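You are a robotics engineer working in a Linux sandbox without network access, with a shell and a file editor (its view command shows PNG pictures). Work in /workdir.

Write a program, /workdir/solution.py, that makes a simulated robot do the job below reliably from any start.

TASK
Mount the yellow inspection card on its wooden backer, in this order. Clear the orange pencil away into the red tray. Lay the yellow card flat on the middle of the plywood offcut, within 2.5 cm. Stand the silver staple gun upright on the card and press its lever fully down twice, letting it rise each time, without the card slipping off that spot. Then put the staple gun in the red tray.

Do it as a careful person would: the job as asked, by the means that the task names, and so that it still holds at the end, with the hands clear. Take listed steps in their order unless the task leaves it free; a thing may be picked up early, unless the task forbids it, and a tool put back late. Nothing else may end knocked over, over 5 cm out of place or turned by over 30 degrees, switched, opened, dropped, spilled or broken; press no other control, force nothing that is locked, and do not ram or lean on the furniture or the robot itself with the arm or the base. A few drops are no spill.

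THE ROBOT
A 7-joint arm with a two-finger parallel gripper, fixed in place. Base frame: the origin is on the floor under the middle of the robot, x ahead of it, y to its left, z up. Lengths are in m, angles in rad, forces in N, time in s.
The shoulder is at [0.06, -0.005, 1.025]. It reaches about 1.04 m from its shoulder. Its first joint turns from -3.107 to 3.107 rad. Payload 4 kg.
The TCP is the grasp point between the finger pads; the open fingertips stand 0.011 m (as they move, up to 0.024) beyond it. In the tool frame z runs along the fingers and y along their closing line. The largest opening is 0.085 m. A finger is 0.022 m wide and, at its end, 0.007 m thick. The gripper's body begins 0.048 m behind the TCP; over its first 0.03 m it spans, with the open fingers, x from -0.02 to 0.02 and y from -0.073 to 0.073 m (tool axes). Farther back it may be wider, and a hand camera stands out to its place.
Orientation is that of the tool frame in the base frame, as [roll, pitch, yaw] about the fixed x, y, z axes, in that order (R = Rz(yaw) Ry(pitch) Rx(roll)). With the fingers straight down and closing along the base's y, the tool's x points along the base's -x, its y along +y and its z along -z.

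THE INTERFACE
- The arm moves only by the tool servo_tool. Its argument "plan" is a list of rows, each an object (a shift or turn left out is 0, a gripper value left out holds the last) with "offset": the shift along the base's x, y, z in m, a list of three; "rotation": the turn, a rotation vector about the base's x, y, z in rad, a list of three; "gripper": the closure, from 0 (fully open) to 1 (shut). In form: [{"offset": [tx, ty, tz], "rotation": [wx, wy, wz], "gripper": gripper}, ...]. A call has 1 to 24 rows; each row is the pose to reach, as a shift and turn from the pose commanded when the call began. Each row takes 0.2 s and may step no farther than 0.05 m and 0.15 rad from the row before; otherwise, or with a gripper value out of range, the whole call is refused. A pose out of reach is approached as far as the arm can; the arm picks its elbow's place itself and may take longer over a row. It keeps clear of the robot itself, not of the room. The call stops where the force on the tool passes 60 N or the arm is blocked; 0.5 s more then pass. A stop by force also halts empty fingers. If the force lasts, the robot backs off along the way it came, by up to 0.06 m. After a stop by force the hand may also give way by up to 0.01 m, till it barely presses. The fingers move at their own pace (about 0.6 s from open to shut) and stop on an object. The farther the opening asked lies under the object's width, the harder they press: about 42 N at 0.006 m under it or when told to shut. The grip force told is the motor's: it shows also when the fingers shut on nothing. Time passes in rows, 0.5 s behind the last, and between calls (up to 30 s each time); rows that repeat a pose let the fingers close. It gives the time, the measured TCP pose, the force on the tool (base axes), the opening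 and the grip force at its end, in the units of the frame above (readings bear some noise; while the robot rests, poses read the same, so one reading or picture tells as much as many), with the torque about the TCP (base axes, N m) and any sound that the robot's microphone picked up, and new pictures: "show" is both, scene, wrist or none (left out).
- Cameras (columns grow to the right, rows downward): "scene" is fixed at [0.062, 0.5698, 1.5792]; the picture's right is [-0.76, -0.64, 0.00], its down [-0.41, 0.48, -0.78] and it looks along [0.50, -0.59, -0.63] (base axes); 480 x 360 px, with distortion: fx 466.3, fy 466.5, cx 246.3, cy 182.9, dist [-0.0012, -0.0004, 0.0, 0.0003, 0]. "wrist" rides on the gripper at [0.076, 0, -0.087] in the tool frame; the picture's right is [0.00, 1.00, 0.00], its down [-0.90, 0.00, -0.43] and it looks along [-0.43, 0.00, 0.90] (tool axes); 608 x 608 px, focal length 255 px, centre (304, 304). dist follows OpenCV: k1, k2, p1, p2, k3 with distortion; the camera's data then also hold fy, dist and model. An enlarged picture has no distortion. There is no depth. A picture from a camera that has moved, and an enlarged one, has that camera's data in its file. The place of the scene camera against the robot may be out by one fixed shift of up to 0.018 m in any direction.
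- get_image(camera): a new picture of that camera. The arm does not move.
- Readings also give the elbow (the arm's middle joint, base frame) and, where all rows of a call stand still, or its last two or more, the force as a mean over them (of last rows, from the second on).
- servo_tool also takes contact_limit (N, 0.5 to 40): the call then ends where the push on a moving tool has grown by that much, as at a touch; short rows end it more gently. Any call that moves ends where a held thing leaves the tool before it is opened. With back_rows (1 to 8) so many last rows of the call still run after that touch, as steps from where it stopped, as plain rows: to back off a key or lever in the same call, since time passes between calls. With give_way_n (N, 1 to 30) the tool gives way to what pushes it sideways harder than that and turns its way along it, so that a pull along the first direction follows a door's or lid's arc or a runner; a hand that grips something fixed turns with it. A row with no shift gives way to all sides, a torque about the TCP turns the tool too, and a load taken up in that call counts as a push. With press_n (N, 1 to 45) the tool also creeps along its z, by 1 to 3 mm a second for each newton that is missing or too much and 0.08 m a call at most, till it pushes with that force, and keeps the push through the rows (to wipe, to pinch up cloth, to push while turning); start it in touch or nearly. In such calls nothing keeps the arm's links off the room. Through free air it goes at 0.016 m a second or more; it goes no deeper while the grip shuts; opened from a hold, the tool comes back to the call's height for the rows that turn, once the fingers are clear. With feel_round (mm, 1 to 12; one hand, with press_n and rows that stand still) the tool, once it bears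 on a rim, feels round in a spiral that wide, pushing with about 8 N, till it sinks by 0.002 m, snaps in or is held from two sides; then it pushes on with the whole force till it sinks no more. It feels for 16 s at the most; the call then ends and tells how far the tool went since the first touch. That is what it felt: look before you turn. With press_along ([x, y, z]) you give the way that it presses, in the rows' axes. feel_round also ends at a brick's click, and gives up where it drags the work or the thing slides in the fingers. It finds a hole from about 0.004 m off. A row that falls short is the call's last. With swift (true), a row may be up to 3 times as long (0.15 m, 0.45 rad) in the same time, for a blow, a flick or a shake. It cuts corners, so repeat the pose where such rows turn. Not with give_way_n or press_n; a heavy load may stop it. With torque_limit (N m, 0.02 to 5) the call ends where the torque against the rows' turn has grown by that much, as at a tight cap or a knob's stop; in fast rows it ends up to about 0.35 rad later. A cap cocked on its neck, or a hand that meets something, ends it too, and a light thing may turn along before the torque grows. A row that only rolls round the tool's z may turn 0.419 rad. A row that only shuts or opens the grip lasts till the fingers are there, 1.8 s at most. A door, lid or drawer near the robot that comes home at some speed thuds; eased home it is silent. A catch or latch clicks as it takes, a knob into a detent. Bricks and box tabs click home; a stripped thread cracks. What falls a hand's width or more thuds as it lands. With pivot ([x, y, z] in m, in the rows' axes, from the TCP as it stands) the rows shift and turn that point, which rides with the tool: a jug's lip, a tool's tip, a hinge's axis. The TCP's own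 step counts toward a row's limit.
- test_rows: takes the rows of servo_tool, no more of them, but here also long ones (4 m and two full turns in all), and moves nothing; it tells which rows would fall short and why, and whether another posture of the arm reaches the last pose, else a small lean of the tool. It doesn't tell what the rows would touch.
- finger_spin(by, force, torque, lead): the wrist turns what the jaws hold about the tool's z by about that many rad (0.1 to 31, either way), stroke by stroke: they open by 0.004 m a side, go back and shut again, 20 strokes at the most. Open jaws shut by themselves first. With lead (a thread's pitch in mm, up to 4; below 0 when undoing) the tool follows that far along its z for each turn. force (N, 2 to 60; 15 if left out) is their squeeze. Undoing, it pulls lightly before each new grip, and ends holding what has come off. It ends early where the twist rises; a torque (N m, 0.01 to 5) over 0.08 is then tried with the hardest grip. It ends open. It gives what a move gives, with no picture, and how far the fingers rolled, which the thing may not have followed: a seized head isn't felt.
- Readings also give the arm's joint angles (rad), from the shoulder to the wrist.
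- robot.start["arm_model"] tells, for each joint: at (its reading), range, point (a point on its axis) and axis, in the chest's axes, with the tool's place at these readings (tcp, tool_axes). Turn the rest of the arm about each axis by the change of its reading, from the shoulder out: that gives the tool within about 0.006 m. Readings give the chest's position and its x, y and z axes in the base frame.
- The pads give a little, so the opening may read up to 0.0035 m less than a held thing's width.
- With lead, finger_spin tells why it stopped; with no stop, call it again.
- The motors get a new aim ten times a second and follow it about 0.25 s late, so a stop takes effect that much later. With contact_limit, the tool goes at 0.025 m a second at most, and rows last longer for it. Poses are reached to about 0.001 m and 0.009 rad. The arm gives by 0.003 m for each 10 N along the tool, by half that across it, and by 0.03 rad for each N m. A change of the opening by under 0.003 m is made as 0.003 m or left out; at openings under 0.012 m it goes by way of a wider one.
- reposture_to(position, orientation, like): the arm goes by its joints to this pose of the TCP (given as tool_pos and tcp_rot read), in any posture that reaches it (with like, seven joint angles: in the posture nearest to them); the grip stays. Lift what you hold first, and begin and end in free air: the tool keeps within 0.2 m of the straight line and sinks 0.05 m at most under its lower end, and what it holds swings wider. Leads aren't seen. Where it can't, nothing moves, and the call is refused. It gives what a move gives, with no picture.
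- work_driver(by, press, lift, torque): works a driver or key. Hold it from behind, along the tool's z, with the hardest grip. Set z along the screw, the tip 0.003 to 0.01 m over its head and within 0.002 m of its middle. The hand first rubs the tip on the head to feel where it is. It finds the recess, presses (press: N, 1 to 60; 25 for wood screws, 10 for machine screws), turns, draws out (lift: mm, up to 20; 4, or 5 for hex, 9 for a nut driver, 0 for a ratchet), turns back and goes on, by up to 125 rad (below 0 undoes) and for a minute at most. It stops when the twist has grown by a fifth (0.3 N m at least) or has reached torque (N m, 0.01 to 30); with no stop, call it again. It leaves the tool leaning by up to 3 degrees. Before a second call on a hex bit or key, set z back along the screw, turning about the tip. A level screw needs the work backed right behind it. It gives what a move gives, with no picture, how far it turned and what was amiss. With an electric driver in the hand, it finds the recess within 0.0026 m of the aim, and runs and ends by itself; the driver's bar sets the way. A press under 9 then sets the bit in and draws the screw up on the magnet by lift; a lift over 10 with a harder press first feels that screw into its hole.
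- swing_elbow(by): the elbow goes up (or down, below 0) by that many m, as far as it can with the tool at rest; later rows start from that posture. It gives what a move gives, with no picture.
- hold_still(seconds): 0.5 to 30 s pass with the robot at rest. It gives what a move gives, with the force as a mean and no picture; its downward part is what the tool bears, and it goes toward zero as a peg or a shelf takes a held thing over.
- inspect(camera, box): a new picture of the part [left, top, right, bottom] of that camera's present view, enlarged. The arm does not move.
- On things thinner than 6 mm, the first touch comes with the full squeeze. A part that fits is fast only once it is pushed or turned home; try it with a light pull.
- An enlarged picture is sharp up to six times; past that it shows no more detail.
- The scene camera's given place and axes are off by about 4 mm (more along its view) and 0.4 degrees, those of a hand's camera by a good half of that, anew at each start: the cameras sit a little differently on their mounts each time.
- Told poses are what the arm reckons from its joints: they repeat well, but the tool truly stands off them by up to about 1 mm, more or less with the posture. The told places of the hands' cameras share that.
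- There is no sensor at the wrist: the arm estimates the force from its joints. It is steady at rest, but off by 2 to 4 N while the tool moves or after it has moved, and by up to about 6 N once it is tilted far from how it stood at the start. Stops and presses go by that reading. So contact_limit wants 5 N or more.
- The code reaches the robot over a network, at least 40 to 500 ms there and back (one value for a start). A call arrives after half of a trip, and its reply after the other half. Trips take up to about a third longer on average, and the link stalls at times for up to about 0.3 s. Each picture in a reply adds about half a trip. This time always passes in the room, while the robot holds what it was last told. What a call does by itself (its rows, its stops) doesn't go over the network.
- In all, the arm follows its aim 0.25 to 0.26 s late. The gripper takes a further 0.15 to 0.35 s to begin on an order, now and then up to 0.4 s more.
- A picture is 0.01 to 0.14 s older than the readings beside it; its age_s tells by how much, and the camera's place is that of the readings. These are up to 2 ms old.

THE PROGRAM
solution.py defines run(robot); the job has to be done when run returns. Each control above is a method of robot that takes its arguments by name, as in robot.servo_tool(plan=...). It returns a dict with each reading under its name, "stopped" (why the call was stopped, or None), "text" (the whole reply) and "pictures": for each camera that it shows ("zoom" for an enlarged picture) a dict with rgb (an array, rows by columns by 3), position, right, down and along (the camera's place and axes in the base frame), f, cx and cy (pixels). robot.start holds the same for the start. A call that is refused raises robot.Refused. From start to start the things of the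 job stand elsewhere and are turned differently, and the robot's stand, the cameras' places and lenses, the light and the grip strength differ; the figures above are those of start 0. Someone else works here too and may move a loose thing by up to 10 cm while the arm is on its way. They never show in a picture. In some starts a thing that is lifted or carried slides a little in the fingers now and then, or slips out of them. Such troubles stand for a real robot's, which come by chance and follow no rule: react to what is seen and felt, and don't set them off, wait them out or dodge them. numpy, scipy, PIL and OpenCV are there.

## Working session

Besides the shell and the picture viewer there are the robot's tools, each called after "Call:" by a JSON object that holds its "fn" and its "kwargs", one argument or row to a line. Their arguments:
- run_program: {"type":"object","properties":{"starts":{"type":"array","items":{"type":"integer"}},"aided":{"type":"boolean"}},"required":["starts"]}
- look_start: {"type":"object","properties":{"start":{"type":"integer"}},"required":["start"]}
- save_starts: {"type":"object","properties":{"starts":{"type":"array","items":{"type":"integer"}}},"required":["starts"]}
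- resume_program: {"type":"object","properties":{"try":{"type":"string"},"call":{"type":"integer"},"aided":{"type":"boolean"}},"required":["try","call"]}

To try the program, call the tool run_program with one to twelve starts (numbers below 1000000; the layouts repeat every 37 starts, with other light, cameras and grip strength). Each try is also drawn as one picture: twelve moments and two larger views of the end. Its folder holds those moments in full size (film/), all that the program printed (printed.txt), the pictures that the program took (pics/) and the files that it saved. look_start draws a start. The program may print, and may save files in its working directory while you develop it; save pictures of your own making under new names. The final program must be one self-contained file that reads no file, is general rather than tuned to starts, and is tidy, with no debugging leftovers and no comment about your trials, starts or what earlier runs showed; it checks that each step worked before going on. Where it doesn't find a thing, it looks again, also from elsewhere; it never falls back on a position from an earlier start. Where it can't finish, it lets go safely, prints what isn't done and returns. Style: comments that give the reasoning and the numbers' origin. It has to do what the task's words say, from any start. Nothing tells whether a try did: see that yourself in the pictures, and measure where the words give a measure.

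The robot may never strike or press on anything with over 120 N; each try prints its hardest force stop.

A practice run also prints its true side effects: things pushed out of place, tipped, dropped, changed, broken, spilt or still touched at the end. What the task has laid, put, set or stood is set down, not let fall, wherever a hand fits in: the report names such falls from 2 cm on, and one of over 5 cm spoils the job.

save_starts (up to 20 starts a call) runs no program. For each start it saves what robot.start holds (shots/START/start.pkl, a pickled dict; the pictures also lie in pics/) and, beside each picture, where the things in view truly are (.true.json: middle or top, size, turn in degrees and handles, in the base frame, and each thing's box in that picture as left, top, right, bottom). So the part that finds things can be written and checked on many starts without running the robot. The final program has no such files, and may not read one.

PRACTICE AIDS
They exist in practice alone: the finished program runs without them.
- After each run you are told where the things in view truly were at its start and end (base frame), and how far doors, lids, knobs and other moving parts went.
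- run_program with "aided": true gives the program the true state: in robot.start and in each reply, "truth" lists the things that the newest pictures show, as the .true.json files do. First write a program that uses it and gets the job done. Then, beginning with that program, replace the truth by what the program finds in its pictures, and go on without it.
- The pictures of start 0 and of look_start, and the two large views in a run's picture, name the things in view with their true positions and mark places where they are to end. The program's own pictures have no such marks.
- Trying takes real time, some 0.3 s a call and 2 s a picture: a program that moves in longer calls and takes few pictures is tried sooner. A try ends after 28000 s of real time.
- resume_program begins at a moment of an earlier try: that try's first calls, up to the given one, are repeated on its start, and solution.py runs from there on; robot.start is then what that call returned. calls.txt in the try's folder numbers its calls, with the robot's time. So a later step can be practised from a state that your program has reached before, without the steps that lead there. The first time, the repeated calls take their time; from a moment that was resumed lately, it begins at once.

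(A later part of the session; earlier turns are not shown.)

Call:
{"fn": "run_program", "kwargs": {
  "starts": [5000,5001,5002,5003,5004,5005,5006,5007,5008,5009,5010,5011]
}}

```text
start 5000: the program ran to its end; ended at 391 s after 198 calls; force stops 0; side effects: none; picture: runs/030_start5000/film.png
truly, at the start (base frame, m): carpenter pencil middle [0.42, -0.031, 0.902], turned -90.0 degrees; punch list tray top [0.479, 0.289, 0.884], turned 7.0 degrees; inspection placard middle [0.651, -0.15, 0.881], turned 0.0 degrees; plywood offcut middle [0.42, -0.019, 0.889], turned -112.0 degrees; staple gun middle [0.64, 0.065, 0.93], turned 83.0 degrees; staple gun lever middle [0.639, 0.055, 1.003], turned to -0.0 degrees (shut 0.0, open 17.0); impact driver direction switch middle [0.744, 0.049, 1.126], turned to 0.0 degrees (shut 0.0, open 50.0)
truly, at the end (base frame, m): carpenter pencil middle [0.464, 0.314, 0.888], turned -173.0 degrees; punch list tray top [0.479, 0.289, 0.884], turned 7.0 degrees; inspection placard middle [0.432, -0.009, 0.899], turned 54.0 degrees; plywood offcut middle [0.422, -0.019, 0.889], turned -112.0 degrees; staple gun middle [0.482, 0.259, 0.934], turned 7.0 degrees; staple gun lever middle [0.473, 0.258, 1.007], turned to -0.0 degrees (shut 0.0, open 17.0); punch list tray middle [0.479, 0.289, 0.91], turned 7.0 degrees; impact driver direction switch middle [0.744, 0.049, 1.126], turned to 0.0 degrees (shut 0.0, open 50.0); impact driver middle [0.748, 0.07, 1.028], turned 80.0 degrees; impact driver trigger middle [0.756, 0.116, 1.029], slid to -0.0 (shut 0.0, open 0.008); impact driver chuck middle [0.759, 0.134, 1.088], turned to -0.0 degrees (shut 0.0, open 360.0); battery pack middle [0.75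, 0.083, 0.909], turned 80.0 degrees; battery pack release button middle [0.76, 0.142, 0.921], turned to -0.0 degrees (shut 0.0, open 14.0); cordless drill chuck middle [0.822, 0.071, 1.088], turned to 0.0 degrees (shut 0.0, open 360.0)
truly, parts that move: staple gun lever turns from 0 (shut) to 17 (open) degrees: -0 at the start, -0 to 17 on the way, -0 at the end; impact driver direction switch turns from 0 (shut) to 50 (open) degrees: 0 at the start, 0 to 0 on the way, 0 at the end; impact driver chuck turns from 0 (shut) to 360 (open) degrees: -0 at the start, -0 to -0 on the way, -0 at the end; impact driver trigger slides from 0 (shut) to 8 (open) mm: -0 at the start, -0 to -0 on the way, -0 at the end; cordless drill chuck turns from 0 (shut) to 360 (open) degrees: 0 at the start, 0 to 0 on the way, 0 at the end; cordless drill direction switch turns from 0 (shut) to 50 (open) degrees: -0 at the start, -0 to -0 on the way, -0 at the end; battery pack release button turns from 0 (shut) to 14 (open) degrees: -0 at the start, -0 to -0 on the way, -0 at the end; cordless drill trigger slides from 0 (shut) to 8 (open) mm: -0 at the start, -0 to -0 on the way, -0 at the end
Done.

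start 5001: the program ran to its end; ended at 391 s after 194 calls; force stops 0; side effects: none; picture: runs/030_start5001/film.png
truly, at the start (base frame, m): carpenter pencil middle [0.42, -0.081, 0.902], turned -90.0 degrees; punch list tray top [0.653, 0.217, 0.884], turned -6.0 degrees; inspection placard middle [0.705, -0.185, 0.881], turned 0.0 degrees; plywood offcut middle [0.42, -0.069, 0.889], turned -112.0 degrees; staple gun middle [0.59, -0.02, 0.93], turned -90.0 degrees; staple gun lever middle [0.59, -0.01, 1.003], turned to -0.0 degrees (shut 0.0, open 17.0)
truly, at the end (base frame, m): carpenter pencil middle [0.663, 0.187, 0.888], turned -6.0 degrees; punch list tray top [0.653, 0.217, 0.884], turned -6.0 degrees; inspection placard middle [0.431, -0.065, 0.899], turned 46.0 degrees; plywood offcut middle [0.422, -0.069, 0.889], turned -113.0 degrees; staple gun middle [0.654, 0.228, 0.934], turned 174.0 degrees; staple gun lever middle [0.664, 0.227, 1.007], turned to -0.0 degrees (shut 0.0, open 17.0); impact driver direction switch middle [0.744, -0.001, 1.126], turned to 0.0 degrees (shut 0.0, open 50.0); impact driver middle [0.748, 0.02, 1.028], turned 80.0 degrees; impact driver trigger middle [0.756, 0.066, 1.029], slid to -0.0 (shut 0.0, open 0.008); impact driver chuck middle [0.759, 0.084, 1.088], turned to -0.0 degrees (shut 0.0, open 360.0); battery pack middle [0.75, 0.033, 0.909], turned 80.0 degrees
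truly, parts that move: staple gun lever turns from 0 (shut) to 17 (open) degrees: -0 at the start, -0 to 17 on the way, -0 at the end; impact driver direction switch turns from 0 (shut) to 50 (open) degrees: 0 at the start, 0 to 0 on the way, 0 at the end; impact driver chuck turns from 0 (shut) to 360 (open) degrees: -0 at the start, -0 to -0 on the way, -0 at the end; impact driver trigger slides from 0 (shut) to 8 (open) mm: -0 at the start, -0 to -0 on the way, -0 at the end; cordless drill chuck turns from 0 (shut) to 360 (open) degrees: 0 at the start, 0 to 0 on the way, 0 at the end; cordless drill direction switch turns from 0 (shut) to 50 (open) degrees: -0 at the start, -0 to -0 on the way, -0 at the end; battery pack release button turns from 0 (shut) to 14 (open) degrees: -0 at the start, -0 to -0 on the way, -0 at the end; cordless drill trigger slides from 0 (shut) to 8 (open) mm: -0 at the start, -0 to -0 on the way, -0 at the end
Done.

start 5002: the program ran to its end; ended at 366 s after 189 calls; force stops 0; side effects: none; picture: runs/030_start5002/film.png
truly, at the start (base frame, m): carpenter pencil middle [0.42, 0.019, 0.902], turned -90.0 degrees; punch list tray top [0.455, 0.315, 0.884], turned -149.0 degrees; inspection placard middle [0.787, -0.112, 0.881], turned 0.0 degrees; plywood offcut middle [0.42, 0.031, 0.889], turned -112.0 degrees; staple gun middle [0.581, -0.064, 0.93], turned -102.0 degrees; staple gun lever middle [0.583, -0.054, 1.003], turned to -0.0 degrees (shut 0.0, open 17.0); impact driver direction switch middle [0.744, 0.099, 1.126], turned to 0.0 degrees (shut 0.0, open 50.0); punch list tray middle [0.455, 0.315, 0.91], turned -149.0 degrees; impact driver middle [0.748, 0.12, 1.028], turned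 80.0 degrees; impact driver chuck middle [0.759, 0.184, 1.088], turned to -0.0 degrees (shut 0.0, open 360.0); impact driver trigger middle [0.756, 0.166, 1.029], slid to -0.0 (shut 0.0, open 0.008)
truly, at the end (base frame, m): carpenter pencil middle [0.461, 0.283, 0.888], turned -149.0 degrees; punch list tray top [0.455, 0.315, 0.884], turned -149.0 degrees; inspection placard middle [0.431, 0.035, 0.899], turned 46.0 degrees; plywood offcut middle [0.422, 0.031, 0.889], turned -112.0 degrees; staple gun middle [0.435, 0.326, 0.934], turned -150.0 degrees; staple gun lever middle [0.444, 0.331, 1.007], turned to -0.0 degrees (shut 0.0, open 17.0); punch list tray middle [0.455, 0.315, 0.91], turned -149.0 degrees; impact driver direction switch middle [0.744, 0.099, 1.126], turned to 0.0 degrees (shut 0.0, open 50.0); impact driver middle [0.748, 0.12, 1.028], turned 80.0 degrees; impact driver trigger middle [0.756, 0.166, 1.029], slid to -0.0 (shut 0.0, open 0.008); impact driver chuck middle [0.759, 0.184, 1.088], turned to -0.0 degrees (shut 0.0, open 360.0); battery pack middle [0.75, 0.133, 0.909], turned 80.0 degrees
truly, parts that move: staple gun lever turns from 0 (shut) to 17 (open) degrees: -0 at the start, -0 to 17 on the way, -0 at the end; impact driver direction switch turns from 0 (shut) to 50 (open) degrees: 0 at the start, 0 to 0 on the way, 0 at the end; impact driver chuck turns from 0 (shut) to 360 (open) degrees: -0 at the start, -0 to -0 on the way, -0 at the end; impact driver trigger slides from 0 (shut) to 8 (open) mm: -0 at the start, -0 to -0 on the way, -0 at the end; cordless drill direction switch turns from 0 (shut) to 50 (open) degrees: -0 at the start, -0 to -0 on the way, -0 at the end; cordless drill chuck turns from 0 (shut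) to 360 (open) degrees: 0 at the start, 0 to 0 on the way, 0 at the end; battery pack release button turns from 0 (shut) to 14 (open) degrees: -0 at the start, -0 to -0 on the way, -0 at the end; cordless drill trigger slides from 0 (shut) to 8 (open) mm: -0 at the start, -0 to -0 on the way, -0 at the end
Done.

start 5003: the program ran to its end; ended at 449 s after 209 calls; force stops 0; side effects: none; picture: runs/030_start5003/film.png
truly, at the start (base frame, m): carpenter pencil middle [0.42, -0.031, 0.902], turned -90.0 degrees; punch list tray top [0.466, 0.281, 0.884], turned -7.0 degrees; inspection placard middle [0.643, -0.164, 0.881], turned 0.0 degrees; plywood offcut middle [0.42, -0.019, 0.889], turned -112.0 degrees; staple gun middle [0.633, 0.037, 0.93], turned 92.0 degrees; staple gun lever middle [0.633, 0.027, 1.003], turned to -0.0 degrees (shut 0.0, open 17.0); punch list tray middle [0.466, 0.281, 0.91], turned -7.0 degrees; impact driver direction switch middle [0.744, 0.049, 1.126], turned to 0.0 degrees (shut 0.0, open 50.0); impact driver chuck middle [0.759, 0.134, 1.088], turned to -0.0 degrees (shut 0.0, open 360.0); impact driver middle [0.748, 0.07, 1.028], turned 80.0 degrees; impact driver trigger middle [0.756, 0.116, 1.029], slid to -0.0 (shut 0.0, open 0.008); cordless drill chuck middle [0.822, 0.071, 1.088], turned to 0.0 degrees (shut 0.0, open 360.0); battery pack release button middle [0.76, 0.142, 0.921], turned to -0.0 degrees (shut 0.0, open 14.0); battery pack middle [0.75, 0.083, 0.909], turned 80.0 degrees
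truly, at the end (base frame, m): carpenter pencil middle [0.481, 0.308, 0.888], turned -7.0 degrees; punch list tray top [0.466, 0.281, 0.884], turned -7.0 degrees; inspection placard middle [0.421, -0.019, 0.899], turned 53.0 degrees; plywood offcut middle [0.422, -0.019, 0.889], turned -112.0 degrees; staple gun middle [0.463, 0.26, 0.934], turned 173.0 degrees; staple gun lever middle [0.473, 0.259, 1.007], turned to -0.0 degrees (shut 0.0, open 17.0); impact driver direction switch middle [0.744, 0.049, 1.126], turned to 0.0 degrees (shut 0.0, open 50.0); impact driver middle [0.748, 0.07, 1.028], turned 80.0 degrees; punch list tray middle [0.466, 0.281, 0.91], turned -7.0 degrees; impact driver trigger middle [0.756, 0.116, 1.029], slid to -0.0 (shut 0.0, open 0.008); impact driver chuck middle [0.759, 0.134, 1.088], turned to -0.0 degrees (shut 0.0, open 360.0); battery pack middle [0.75, 0.083, 0.909], turned 80.0 degrees
truly, parts that move: staple gun lever turns from 0 (shut) to 17 (open) degrees: -0 at the start, -0 to 17 on the way, -0 at the end; impact driver direction switch turns from 0 (shut) to 50 (open) degrees: 0 at the start, 0 to 0 on the way, 0 at the end; impact driver chuck turns from 0 (shut) to 360 (open) degrees: -0 at the start, -0 to -0 on the way, -0 at the end; impact driver trigger slides from 0 (shut) to 8 (open) mm: -0 at the start, -0 to -0 on the way, -0 at the end; cordless drill chuck turns from 0 (shut) to 360 (open) degrees: 0 at the start, 0 to 0 on the way, 0 at the end; battery pack release button turns from 0 (shut) to 14 (open) degrees: -0 at the start, -0 to -0 on the way, -0 at the end; cordless drill direction switch turns from 0 (shut) to 50 (open) degrees: -0 at the start, -0 to -0 on the way, -0 at the end; cordless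 drill trigger slides from 0 (shut) to 8 (open) mm: -0 at the start, -0 to -0 on the way, -0 at the end
Done.

start 5004: the program ran to its end; ended at 411 s after 217 calls; force stops 0; side effects: none; picture: runs/030_start5004/film.png
truly, at the start (base frame, m): carpenter pencil middle [0.42, 0.019, 0.902], turned -90.0 degrees; punch list tray top [0.59, 0.3, 0.884], turned 0.0 degrees; inspection placard middle [0.891, -0.112, 0.881], turned 0.0 degrees; plywood offcut middle [0.42, 0.031, 0.889], turned -112.0 degrees; staple gun middle [0.599, 0.117, 0.93], turned -44.0 degrees; staple gun lever middle [0.592, 0.124, 1.003], turned to -0.0 degrees (shut 0.0, open 17.0); impact driver direction switch middle [0.744, 0.099, 1.126], turned to 0.0 degrees (shut 0.0, open 50.0); punch list tray middle [0.59, 0.3, 0.91], turned 0.0 degrees; impact driver middle [0.748, 0.12, 1.028], turned 80.0 degrees; impact driver chuck middle [0.759, 0.184, 1.088], turned to -0.0 degrees (shut 0.0, open 360.0)
truly, at the end (base frame, m): punch list tray top [0.59, 0.3, 0.884], turned 0.0 degrees; inspection placard middle [0.421, 0.032, 0.899], turned 69.0 degrees; plywood offcut middle [0.422, 0.031, 0.889], turned -112.0 degrees; staple gun middle [0.588, 0.273, 0.934], turned 179.0 degrees; staple gun lever middle [0.598, 0.273, 1.007], turned to -0.0 degrees (shut 0.0, open 17.0); impact driver direction switch middle [0.744, 0.099, 1.126], turned to 0.0 degrees (shut 0.0, open 50.0); impact driver middle [0.748, 0.12, 1.028], turned 80.0 degrees; punch list tray middle [0.59, 0.3, 0.91], turned 0.0 degrees; impact driver chuck middle [0.759, 0.184, 1.088], turned to -0.0 degrees (shut 0.0, open 360.0)
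truly, parts that move: staple gun lever turns from 0 (shut) to 17 (open) degrees: -0 at the start, -0 to 17 on the way, -0 at the end; impact driver direction switch turns from 0 (shut) to 50 (open) degrees: 0 at the start, 0 to 0 on the way, 0 at the end; impact driver chuck turns from 0 (shut) to 360 (open) degrees: -0 at the start, -0 to -0 on the way, -0 at the end; impact driver trigger slides from 0 (shut) to 8 (open) mm: -0 at the start, -0 to -0 on the way, -0 at the end; cordless drill direction switch turns from 0 (shut) to 50 (open) degrees: -0 at the start, -0 to -0 on the way, -0 at the end; cordless drill chuck turns from 0 (shut) to 360 (open) degrees: 0 at the start, 0 to 0 on the way, 0 at the end; cordless drill trigger slides from 0 (shut) to 8 (open) mm: -0 at the start, -0 to -0 on the way, -0 at the end; battery pack release button turns from 0 (shut) to 14 (open) degrees: -0 at the start, -0 to -0 on the way, -0 at the end
Done.

start 5005: the program ran to its end; ended at 387 s after 194 calls; force stops 0; side effects: none; picture: runs/030_start5005/film.png
truly, at the start (base frame, m): carpenter pencil middle [0.47, -0.031, 0.902], turned -90.0 degrees; punch list tray top [0.594, 0.274, 0.884], turned -2.0 degrees; inspection placard middle [0.722, -0.156, 0.881], turned 0.0 degrees; plywood offcut middle [0.47, -0.019, 0.889], turned -112.0 degrees; staple gun middle [0.63, 0.056, 0.93], turned 67.0 degrees; staple gun lever middle [0.626, 0.047, 1.003], turned to -0.0 degrees (shut 0.0, open 17.0); punch list tray middle [0.594, 0.274, 0.91], turned -2.0 degrees; impact driver chuck middle [0.809, 0.134, 1.088], turned to -0.0 degrees (shut 0.0, open 360.0); impact driver direction switch middle [0.794, 0.049, 1.126], turned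 to 0.0 degrees (shut 0.0, open 50.0); impact driver middle [0.798, 0.07, 1.028], turned 80.0 degrees
truly, at the end (base frame, m): carpenter pencil middle [0.58, 0.244, 0.888], turned 178.0 degrees; punch list tray top [0.594, 0.274, 0.884], turned -2.0 degrees; inspection placard middle [0.479, -0.016, 0.899], turned 54.0 degrees; plywood offcut middle [0.472, -0.019, 0.889], turned -112.0 degrees; staple gun middle [0.582, 0.283, 0.934], turned 177.0 degrees; staple gun lever middle [0.592, 0.282, 1.007], turned to -0.0 degrees (shut 0.0, open 17.0); punch list tray middle [0.594, 0.274, 0.91], turned -2.0 degrees; impact driver direction switch middle [0.794, 0.049, 1.126], turned to 0.0 degrees (shut 0.0, open 50.0); impact driver middle [0.798, 0.07, 1.028], turned 80.0 degrees; impact driver chuck middle [0.809, 0.134, 1.088], turned to -0.0 degrees (shut 0.0, open 360.0); battery pack middle [0.8, 0.083, 0.909], turned 80.0 degrees
truly, parts that move: staple gun lever turns from 0 (shut) to 17 (open) degrees: -0 at the start, -0 to 17 on the way, -0 at the end; impact driver chuck turns from 0 (shut) to 360 (open) degrees: -0 at the start, -0 to -0 on the way, -0 at the end; impact driver direction switch turns from 0 (shut) to 50 (open) degrees: 0 at the start, 0 to 0 on the way, 0 at the end; cordless drill direction switch turns from 0 (shut) to 50 (open) degrees: -0 at the start, -0 to -0 on the way, -0 at the end; cordless drill chuck turns from 0 (shut) to 360 (open) degrees: 0 at the start, 0 to 0 on the way, 0 at the end; battery pack release button turns from 0 (shut) to 14 (open) degrees: -0 at the start, -0 to -0 on the way, -0 at the end; end cabinet top drawer slides from 0 (shut) to 400 (open) mm: 0 at the start, 0 to 0 on the way, 0 at the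 end; cordless drill trigger slides from 0 (shut) to 8 (open) mm: -0 at the start, -0 to -0 on the way, -0 at the end
Done.

start 5006: the program ran to its end; ended at 447 s after 205 calls; force stops 0; side effects: none; picture: runs/030_start5006/film.png
truly, at the start (base frame, m): carpenter pencil middle [0.42, -0.031, 0.902], turned -90.0 degrees; punch list tray top [0.517, 0.296, 0.884], turned 175.0 degrees; inspection placard middle [0.729, -0.147, 0.881], turned 0.0 degrees; plywood offcut middle [0.42, -0.019, 0.889], turned -112.0 degrees; staple gun middle [0.612, -0.079, 0.93], turned -81.0 degrees; staple gun lever middle [0.61, -0.069, 1.003], turned to -0.0 degrees (shut 0.0, open 17.0); punch list tray middle [0.517, 0.296, 0.91], turned 175.0 degrees
truly, at the end (base frame, m): carpenter pencil middle [0.502, 0.268, 0.888], turned 175.0 degrees; punch list tray top [0.517, 0.296, 0.884], turned 175.0 degrees; inspection placard middle [0.424, -0.017, 0.899], turned 54.0 degrees; plywood offcut middle [0.422, -0.019, 0.889], turned -113.0 degrees; staple gun middle [0.509, 0.306, 0.934], turned 175.0 degrees; staple gun lever middle [0.519, 0.305, 1.007], turned to -0.0 degrees (shut 0.0, open 17.0); impact driver direction switch middle [0.744, 0.049, 1.126], turned to 0.0 degrees (shut 0.0, open 50.0); punch list tray middle [0.517, 0.296, 0.91], turned 175.0 degrees; impact driver middle [0.748, 0.07, 1.028], turned 80.0 degrees; impact driver trigger middle [0.756, 0.116, 1.029], slid to -0.0 (shut 0.0, open 0.008); impact driver chuck middle [0.759, 0.134, 1.088], turned to -0.0 degrees (shut 0.0, open 360.0); battery pack middle [0.75, 0.083, 0.909], turned 80.0 degrees
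truly, parts that move: staple gun lever turns from 0 (shut) to 17 (open) degrees: -0 at the start, -0 to 17 on the way, -0 at the end; impact driver direction switch turns from 0 (shut) to 50 (open) degrees: 0 at the start, 0 to 0 on the way, 0 at the end; impact driver chuck turns from 0 (shut) to 360 (open) degrees: -0 at the start, -0 to -0 on the way, -0 at the end; impact driver trigger slides from 0 (shut) to 8 (open) mm: -0 at the start, -0 to -0 on the way, -0 at the end; cordless drill chuck turns from 0 (shut) to 360 (open) degrees: 0 at the start, 0 to 0 on the way, 0 at the end; cordless drill direction switch turns from 0 (shut) to 50 (open) degrees: -0 at the start, -0 to -0 on the way, -0 at the end; cordless drill trigger slides from 0 (shut) to 8 (open) mm: -0 at the start, -0 to -0 on the way, -0 at the end; battery pack release button turns from 0 (shut) to 14 (open) degrees: -0 at the start, -0 to -0 on the way, -0 at the end
Done.

start 5007: the program ran to its end; ended at 464 s after 215 calls; force stops 0; side effects: none; picture: runs/030_start5007/film.png
truly, at the start (base frame, m): carpenter pencil middle [0.42, 0.019, 0.902], turned -90.0 degrees; punch list tray top [0.634, 0.326, 0.884], turned 1.0 degrees; inspection placard middle [0.785, -0.104, 0.881], turned 0.0 degrees; plywood offcut middle [0.42, 0.031, 0.889], turned -112.0 degrees; staple gun middle [0.576, -0.007, 0.93], turned 108.0 degrees; staple gun lever middle [0.579, -0.017, 1.003], turned to -0.0 degrees (shut 0.0, open 17.0); impact driver direction switch middle [0.744, 0.099, 1.126], turned to 0.0 degrees (shut 0.0, open 50.0)
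truly, at the end (base frame, m): carpenter pencil middle [0.647, 0.295, 0.888], turned 1.0 degrees; punch list tray top [0.634, 0.326, 0.884], turned 1.0 degrees; inspection placard middle [0.425, 0.031, 0.899], turned 54.0 degrees; plywood offcut middle [0.422, 0.031, 0.889], turned -112.0 degrees; staple gun middle [0.634, 0.336, 0.934], turned 0.0 degrees; staple gun lever middle [0.624, 0.336, 1.007], turned to -0.0 degrees (shut 0.0, open 17.0); impact driver direction switch middle [0.744, 0.099, 1.126], turned to 0.0 degrees (shut 0.0, open 50.0); impact driver middle [0.748, 0.12, 1.028], turned 80.0 degrees; impact driver chuck middle [0.759, 0.184, 1.088], turned to -0.0 degrees (shut 0.0, open 360.0); punch list tray middle [0.634, 0.326, 0.91], turned 1.0 degrees; battery pack middle [0.75, 0.133, 0.909], turned 80.0 degrees
truly, parts that move: staple gun lever turns from 0 (shut) to 17 (open) degrees: -0 at the start, -0 to 17 on the way, -0 at the end; impact driver direction switch turns from 0 (shut) to 50 (open) degrees: 0 at the start, 0 to 0 on the way, 0 at the end; impact driver chuck turns from 0 (shut) to 360 (open) degrees: -0 at the start, -0 to -0 on the way, -0 at the end; impact driver trigger slides from 0 (shut) to 8 (open) mm: -0 at the start, -0 to -0 on the way, -0 at the end; cordless drill chuck turns from 0 (shut) to 360 (open) degrees: 0 at the start, 0 to 0 on the way, 0 at the end; cordless drill direction switch turns from 0 (shut) to 50 (open) degrees: -0 at the start, -0 to -0 on the way, -0 at the end; battery pack release button turns from 0 (shut) to 14 (open) degrees: -0 at the start, -0 to -0 on the way, -0 at the end; battery pack release button turns from 0 (shut) to 14 (open) degrees: -0 at the start, -0 to -0 on the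 way, -0 at the end
Done.

start 5008: the program ran to its end; ended at 449 s after 208 calls; force stops 0; side effects: none; picture: runs/030_start5008/film.png
truly, at the start (base frame, m): carpenter pencil middle [0.42, -0.031, 0.902], turned -90.0 degrees; punch list tray top [0.59, 0.25, 0.884], turned 0.0 degrees; inspection placard middle [0.649, -0.136, 0.881], turned 0.0 degrees; plywood offcut middle [0.42, -0.019, 0.889], turned -112.0 degrees; staple gun middle [0.59, 0.03, 0.93], turned -90.0 degrees; staple gun lever middle [0.59, 0.04, 1.003], turned to -0.0 degrees (shut 0.0, open 17.0); impact driver direction switch middle [0.744, 0.049, 1.126], turned to 0.0 degrees (shut 0.0, open 50.0); impact driver middle [0.748, 0.07, 1.028], turned 80.0 degrees; impact driver chuck middle [0.759, 0.134, 1.088], turned to -0.0 degrees (shut 0.0, open 360.0); impact driver trigger middle [0.756, 0.116, 1.029], slid to -0.0 (shut 0.0, open 0.008)
truly, at the end (base frame, m): punch list tray top [0.59, 0.25, 0.884], turned 0.0 degrees; inspection placard middle [0.423, -0.019, 0.899], turned 46.0 degrees; plywood offcut middle [0.422, -0.019, 0.889], turned -112.0 degrees; staple gun middle [0.589, 0.229, 0.934], turned 0.0 degrees; staple gun lever middle [0.579, 0.229, 1.007], turned to -0.0 degrees (shut 0.0, open 17.0); impact driver direction switch middle [0.744, 0.049, 1.126], turned to 0.0 degrees (shut 0.0, open 50.0); punch list tray middle [0.59, 0.25, 0.91], turned 0.0 degrees; impact driver middle [0.748, 0.07, 1.028], turned 80.0 degrees; impact driver chuck middle [0.759, 0.134, 1.088], turned to -0.0 degrees (shut 0.0, open 360.0); impact driver trigger middle [0.756, 0.116, 1.029], slid to -0.0 (shut 0.0, open 0.008); battery pack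 middle [0.75, 0.083, 0.909], turned 80.0 degrees; cordless drill chuck middle [0.822, 0.071, 1.088], turned to 0.0 degrees (shut 0.0, open 360.0)
truly, parts that move: staple gun lever turns from 0 (shut) to 17 (open) degrees: -0 at the start, -0 to 17 on the way, -0 at the end; impact driver direction switch turns from 0 (shut) to 50 (open) degrees: 0 at the start, 0 to 0 on the way, 0 at the end; impact driver chuck turns from 0 (shut) to 360 (open) degrees: -0 at the start, -0 to -0 on the way, -0 at the end; impact driver trigger slides from 0 (shut) to 8 (open) mm: -0 at the start, -0 to -0 on the way, -0 at the end; cordless drill chuck turns from 0 (shut) to 360 (open) degrees: 0 at the start, 0 to 0 on the way, 0 at the end; cordless drill direction switch turns from 0 (shut) to 50 (open) degrees: -0 at the start, -0 to -0 on the way, -0 at the end; battery pack release button turns from 0 (shut) to 14 (open) degrees: -0 at the start, -0 to -0 on the way, -0 at the end; cordless drill trigger slides from 0 (shut) to 8 (open) mm: -0 at the start, -0 to -0 on the way, -0 at the end
Done.

start 5009: the program ran to its end; ended at 421 s after 217 calls; force stops 0; side effects: none; picture: runs/030_start5009/film.png
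truly, at the start (base frame, m): carpenter pencil middle [0.42, 0.019, 0.902], turned -90.0 degrees; punch list tray top [0.721, 0.343, 0.884], turned -174.0 degrees; inspection placard middle [0.619, -0.102, 0.881], turned 0.0 degrees; plywood offcut middle [0.42, 0.031, 0.889], turned -112.0 degrees; staple gun middle [0.585, 0.06, 0.93], turned 74.0 degrees; staple gun lever middle [0.582, 0.05, 1.003], turned to -0.0 degrees (shut 0.0, open 17.0); impact driver direction switch middle [0.744, 0.099, 1.126], turned to 0.0 degrees (shut 0.0, open 50.0); impact driver middle [0.748, 0.12, 1.028], turned 80.0 degrees
truly, at the end (base frame, m): carpenter pencil middle [0.736, 0.313, 0.888], turned 6.0 degrees; punch list tray top [0.721, 0.343, 0.884], turned -174.0 degrees; inspection placard middle [0.426, 0.032, 0.899], turned 54.0 degrees; plywood offcut middle [0.422, 0.031, 0.889], turned -112.0 degrees; staple gun middle [0.703, 0.348, 0.934], turned -174.0 degrees; staple gun lever middle [0.713, 0.349, 1.007], turned to -0.0 degrees (shut 0.0, open 17.0); impact driver direction switch middle [0.744, 0.099, 1.126], turned to 0.0 degrees (shut 0.0, open 50.0); impact driver middle [0.748, 0.12, 1.028], turned 80.0 degrees; impact driver trigger middle [0.756, 0.166, 1.029], slid to -0.0 (shut 0.0, open 0.008); impact driver chuck middle [0.759, 0.184, 1.088], turned to -0.0 degrees (shut 0.0, open 360.0); battery pack middle [0.75, 0.133, 0.909], turned 80.0 degrees
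truly, parts that move: staple gun lever turns from 0 (shut) to 17 (open) degrees: -0 at the start, -0 to 17 on the way, -0 at the end; impact driver direction switch turns from 0 (shut) to 50 (open) degrees: 0 at the start, 0 to 0 on the way, 0 at the end; impact driver chuck turns from 0 (shut) to 360 (open) degrees: -0 at the start, -0 to -0 on the way, -0 at the end; impact driver trigger slides from 0 (shut) to 8 (open) mm: -0 at the start, -0 to -0 on the way, -0 at the end; cordless drill chuck turns from 0 (shut) to 360 (open) degrees: 0 at the start, 0 to 0 on the way, 0 at the end; cordless drill direction switch turns from 0 (shut) to 50 (open) degrees: -0 at the start, -0 to -0 on the way, -0 at the end; battery pack release button turns from 0 (shut) to 14 (open) degrees: -0 at the start, -0 to -0 on the way, -0 at the end; battery pack release button turns from 0 (shut) to 14 (open) degrees: -0 at the start, -0 to -0 on the way, -0 at the end
Done.

start 5010: the program ran to its end; ended at 425 s after 213 calls; force stops 0; side effects: none; picture: runs/030_start5010/film.png
truly, at the start (base frame, m): carpenter pencil middle [0.42, -0.031, 0.902], turned -90.0 degrees; punch list tray top [0.612, 0.284, 0.884], turned 175.0 degrees; inspection placard middle [0.658, -0.152, 0.881], turned 0.0 degrees; plywood offcut middle [0.42, -0.019, 0.889], turned -112.0 degrees; staple gun middle [0.603, -0.002, 0.93], turned 63.0 degrees; staple gun lever middle [0.598, -0.011, 1.003], turned to -0.0 degrees (shut 0.0, open 17.0); impact driver direction switch middle [0.744, 0.049, 1.126], turned to 0.0 degrees (shut 0.0, open 50.0); punch list tray middle [0.612, 0.284, 0.91], turned 175.0 degrees; impact driver chuck middle [0.759, 0.134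, 1.088], turned to -0.0 degrees (shut 0.0, open 360.0); impact driver middle [0.748, 0.07, 1.028], turned 80.0 degrees
truly, at the end (base frame, m): carpenter pencil middle [0.621, 0.253, 0.888], turned -6.0 degrees; punch list tray top [0.612, 0.284, 0.884], turned 175.0 degrees; inspection placard middle [0.421, -0.019, 0.899], turned 47.0 degrees; plywood offcut middle [0.422, -0.019, 0.889], turned -112.0 degrees; staple gun middle [0.625, 0.293, 0.934], turned -5.0 degrees; staple gun lever middle [0.615, 0.294, 1.007], turned to -0.0 degrees (shut 0.0, open 17.0); impact driver direction switch middle [0.744, 0.049, 1.126], turned to 0.0 degrees (shut 0.0, open 50.0); impact driver middle [0.748, 0.07, 1.028], turned 80.0 degrees; impact driver chuck middle [0.759, 0.134, 1.088], turned to -0.0 degrees (shut 0.0, open 360.0)
truly, parts that move: staple gun lever turns from 0 (shut) to 17 (open) degrees: -0 at the start, -0 to 17 on the way, -0 at the end; impact driver direction switch turns from 0 (shut) to 50 (open) degrees: 0 at the start, 0 to 0 on the way, 0 at the end; impact driver chuck turns from 0 (shut) to 360 (open) degrees: -0 at the start, -0 to -0 on the way, -0 at the end; impact driver trigger slides from 0 (shut) to 8 (open) mm: -0 at the start, -0 to -0 on the way, -0 at the end; cordless drill chuck turns from 0 (shut) to 360 (open) degrees: 0 at the start, 0 to 0 on the way, 0 at the end; cordless drill direction switch turns from 0 (shut) to 50 (open) degrees: -0 at the start, -0 to -0 on the way, -0 at the end; battery pack release button turns from 0 (shut) to 14 (open) degrees: -0 at the start, -0 to -0 on the way, -0 at the end; end cabinet top drawer slides from 0 (shut) to 400 (open) mm: 0 at the start, 0 to 0 on the way, 0 at the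 end
Done.

start 5011: the program ran to its end; ended at 399 s after 192 calls; force stops 0; side effects: none; picture: runs/030_start5011/film.png
truly, at the start (base frame, m): carpenter pencil middle [0.42, -0.031, 0.902], turned -90.0 degrees; punch list tray top [0.59, 0.25, 0.884], turned 0.0 degrees; inspection placard middle [0.678, -0.147, 0.881], turned 0.0 degrees; plywood offcut middle [0.42, -0.019, 0.889], turned -112.0 degrees; staple gun middle [0.625, 0.055, 0.93], turned 119.0 degrees; staple gun lever middle [0.63, 0.046, 1.003], turned to -0.0 degrees (shut 0.0, open 17.0); pipe wrench middle [0.495, 0.619, 1.095], turned -32.0 degrees; punch list tray middle [0.59, 0.25, 0.91], turned 0.0 degrees
truly, at the end (base frame, m): carpenter pencil middle [0.577, 0.28, 0.888], turned 180.0 degrees; punch list tray top [0.59, 0.25, 0.884], turned 0.0 degrees; inspection placard middle [0.426, -0.019, 0.899], turned 55.0 degrees; plywood offcut middle [0.422, -0.019, 0.889], turned -112.0 degrees; staple gun middle [0.59, 0.229, 0.934], turned 180.0 degrees; staple gun lever middle [0.6, 0.229, 1.007], turned to -0.0 degrees (shut 0.0, open 17.0); impact driver direction switch middle [0.744, 0.049, 1.126], turned to 0.0 degrees (shut 0.0, open 50.0); impact driver middle [0.748, 0.07, 1.028], turned 80.0 degrees; impact driver chuck middle [0.759, 0.134, 1.088], turned to -0.0 degrees (shut 0.0, open 360.0); punch list tray middle [0.59, 0.25, 0.91], turned 0.0 degrees; battery pack middle [0.75, 0.083, 0.909], turned 80.0 degrees
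truly, parts that move: staple gun lever turns from 0 (shut) to 17 (open) degrees: -0 at the start, -0 to 17 on the way, -0 at the end; impact driver direction switch turns from 0 (shut) to 50 (open) degrees: 0 at the start, 0 to 0 on the way, 0 at the end; impact driver chuck turns from 0 (shut) to 360 (open) degrees: -0 at the start, -0 to -0 on the way, -0 at the end; impact driver trigger slides from 0 (shut) to 8 (open) mm: -0 at the start, -0 to -0 on the way, -0 at the end; cordless drill chuck turns from 0 (shut) to 360 (open) degrees: 0 at the start, 0 to 0 on the way, 0 at the end; cordless drill direction switch turns from 0 (shut) to 50 (open) degrees: -0 at the start, -0 to -0 on the way, -0 at the end; cordless drill trigger slides from 0 (shut) to 8 (open) mm: -0 at the start, -0 to -0 on the way, -0 at the end; battery pack release button turns from 0 (shut) to 14 (open) degrees: -0 at the start, -0 to -0 on the way, -0 at the end
Done.
```

```bash
cd /workdir && ls runs/030_start5004/pics | tail -8; tail -40 runs/030_start5004/calls.txt | cut -c1-220; sed -n 1,200p runs/030_start5004/calls.txt | grep -n -i -E "click|thud|sound|snap|crack" | cut -c1-250
```

```text
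246_wrist.json
246_wrist.png
248_wrist.json
248_wrist.png
250_wrist.json
250_wrist.png
253_wrist.json
253_wrist.png
178 337.1 s servo_tool
179 338.6 s servo_tool
180 340.7 s servo_tool
181 340.8 s get_image
182 345.3 s servo_tool
183 346.6 s servo_tool
184 346.7 s get_image
185 351.2 s servo_tool
186 352.6 s servo_tool
187 352.6 s get_image
188 357.8 s servo_tool
189 357.9 s get_image
190 361.5 s servo_tool
191 362.8 s servo_tool
192 365.7 s servo_tool
193 367.7 s servo_tool
194 369.9 s servo_tool
195 371.2 s servo_tool
196 372.9 s servo_tool
197 374.4 s servo_tool
198 375.9 s servo_tool
199 377.3 s servo_tool
200 378.4 s servo_tool
201 378.5 s get_image
202 381.4 s servo_tool
203 384.3 s servo_tool
204 387.6 s servo_tool
205 388.9 s servo_tool
206 391.5 s servo_tool
207 393.5 s servo_tool
208 395.7 s servo_tool
209 397.7 s servo_tool
210 397.7 s get_image
211 401.4 s servo_tool
212 401.5 s get_image
213 404.6 s servo_tool
214 404.6 s get_image
215 409.1 s servo_tool
216 410.5 s servo_tool
217 410.6 s get_image
```

```bash
cd /workdir && python3 - <<'E'
import glob
from PIL import Image, ImageDraw
rows=[]
for r in ['030_start5004','030_start5008','029_start452','029_start458']:
    ps=sorted(glob.glob(f'runs/{r}/pics/*wrist.png'))[-4:]
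    rows.append((r,[Image.open(p).convert('RGB').crop((104,0,504,400)).resize((320,320)) for p in ps]))
M=Image.new('RGB',(1280,1280))
for i,(r,ims) in enumerate(rows):
    for j,im in enumerate(ims): M.paste(im,(320*j,320*i))
    ImageDraw.Draw(M).text((4,320*i+4),r,fill=(0,255,255))
M.save('/tmp/end4.png')
E
```

```text
(no output)
```

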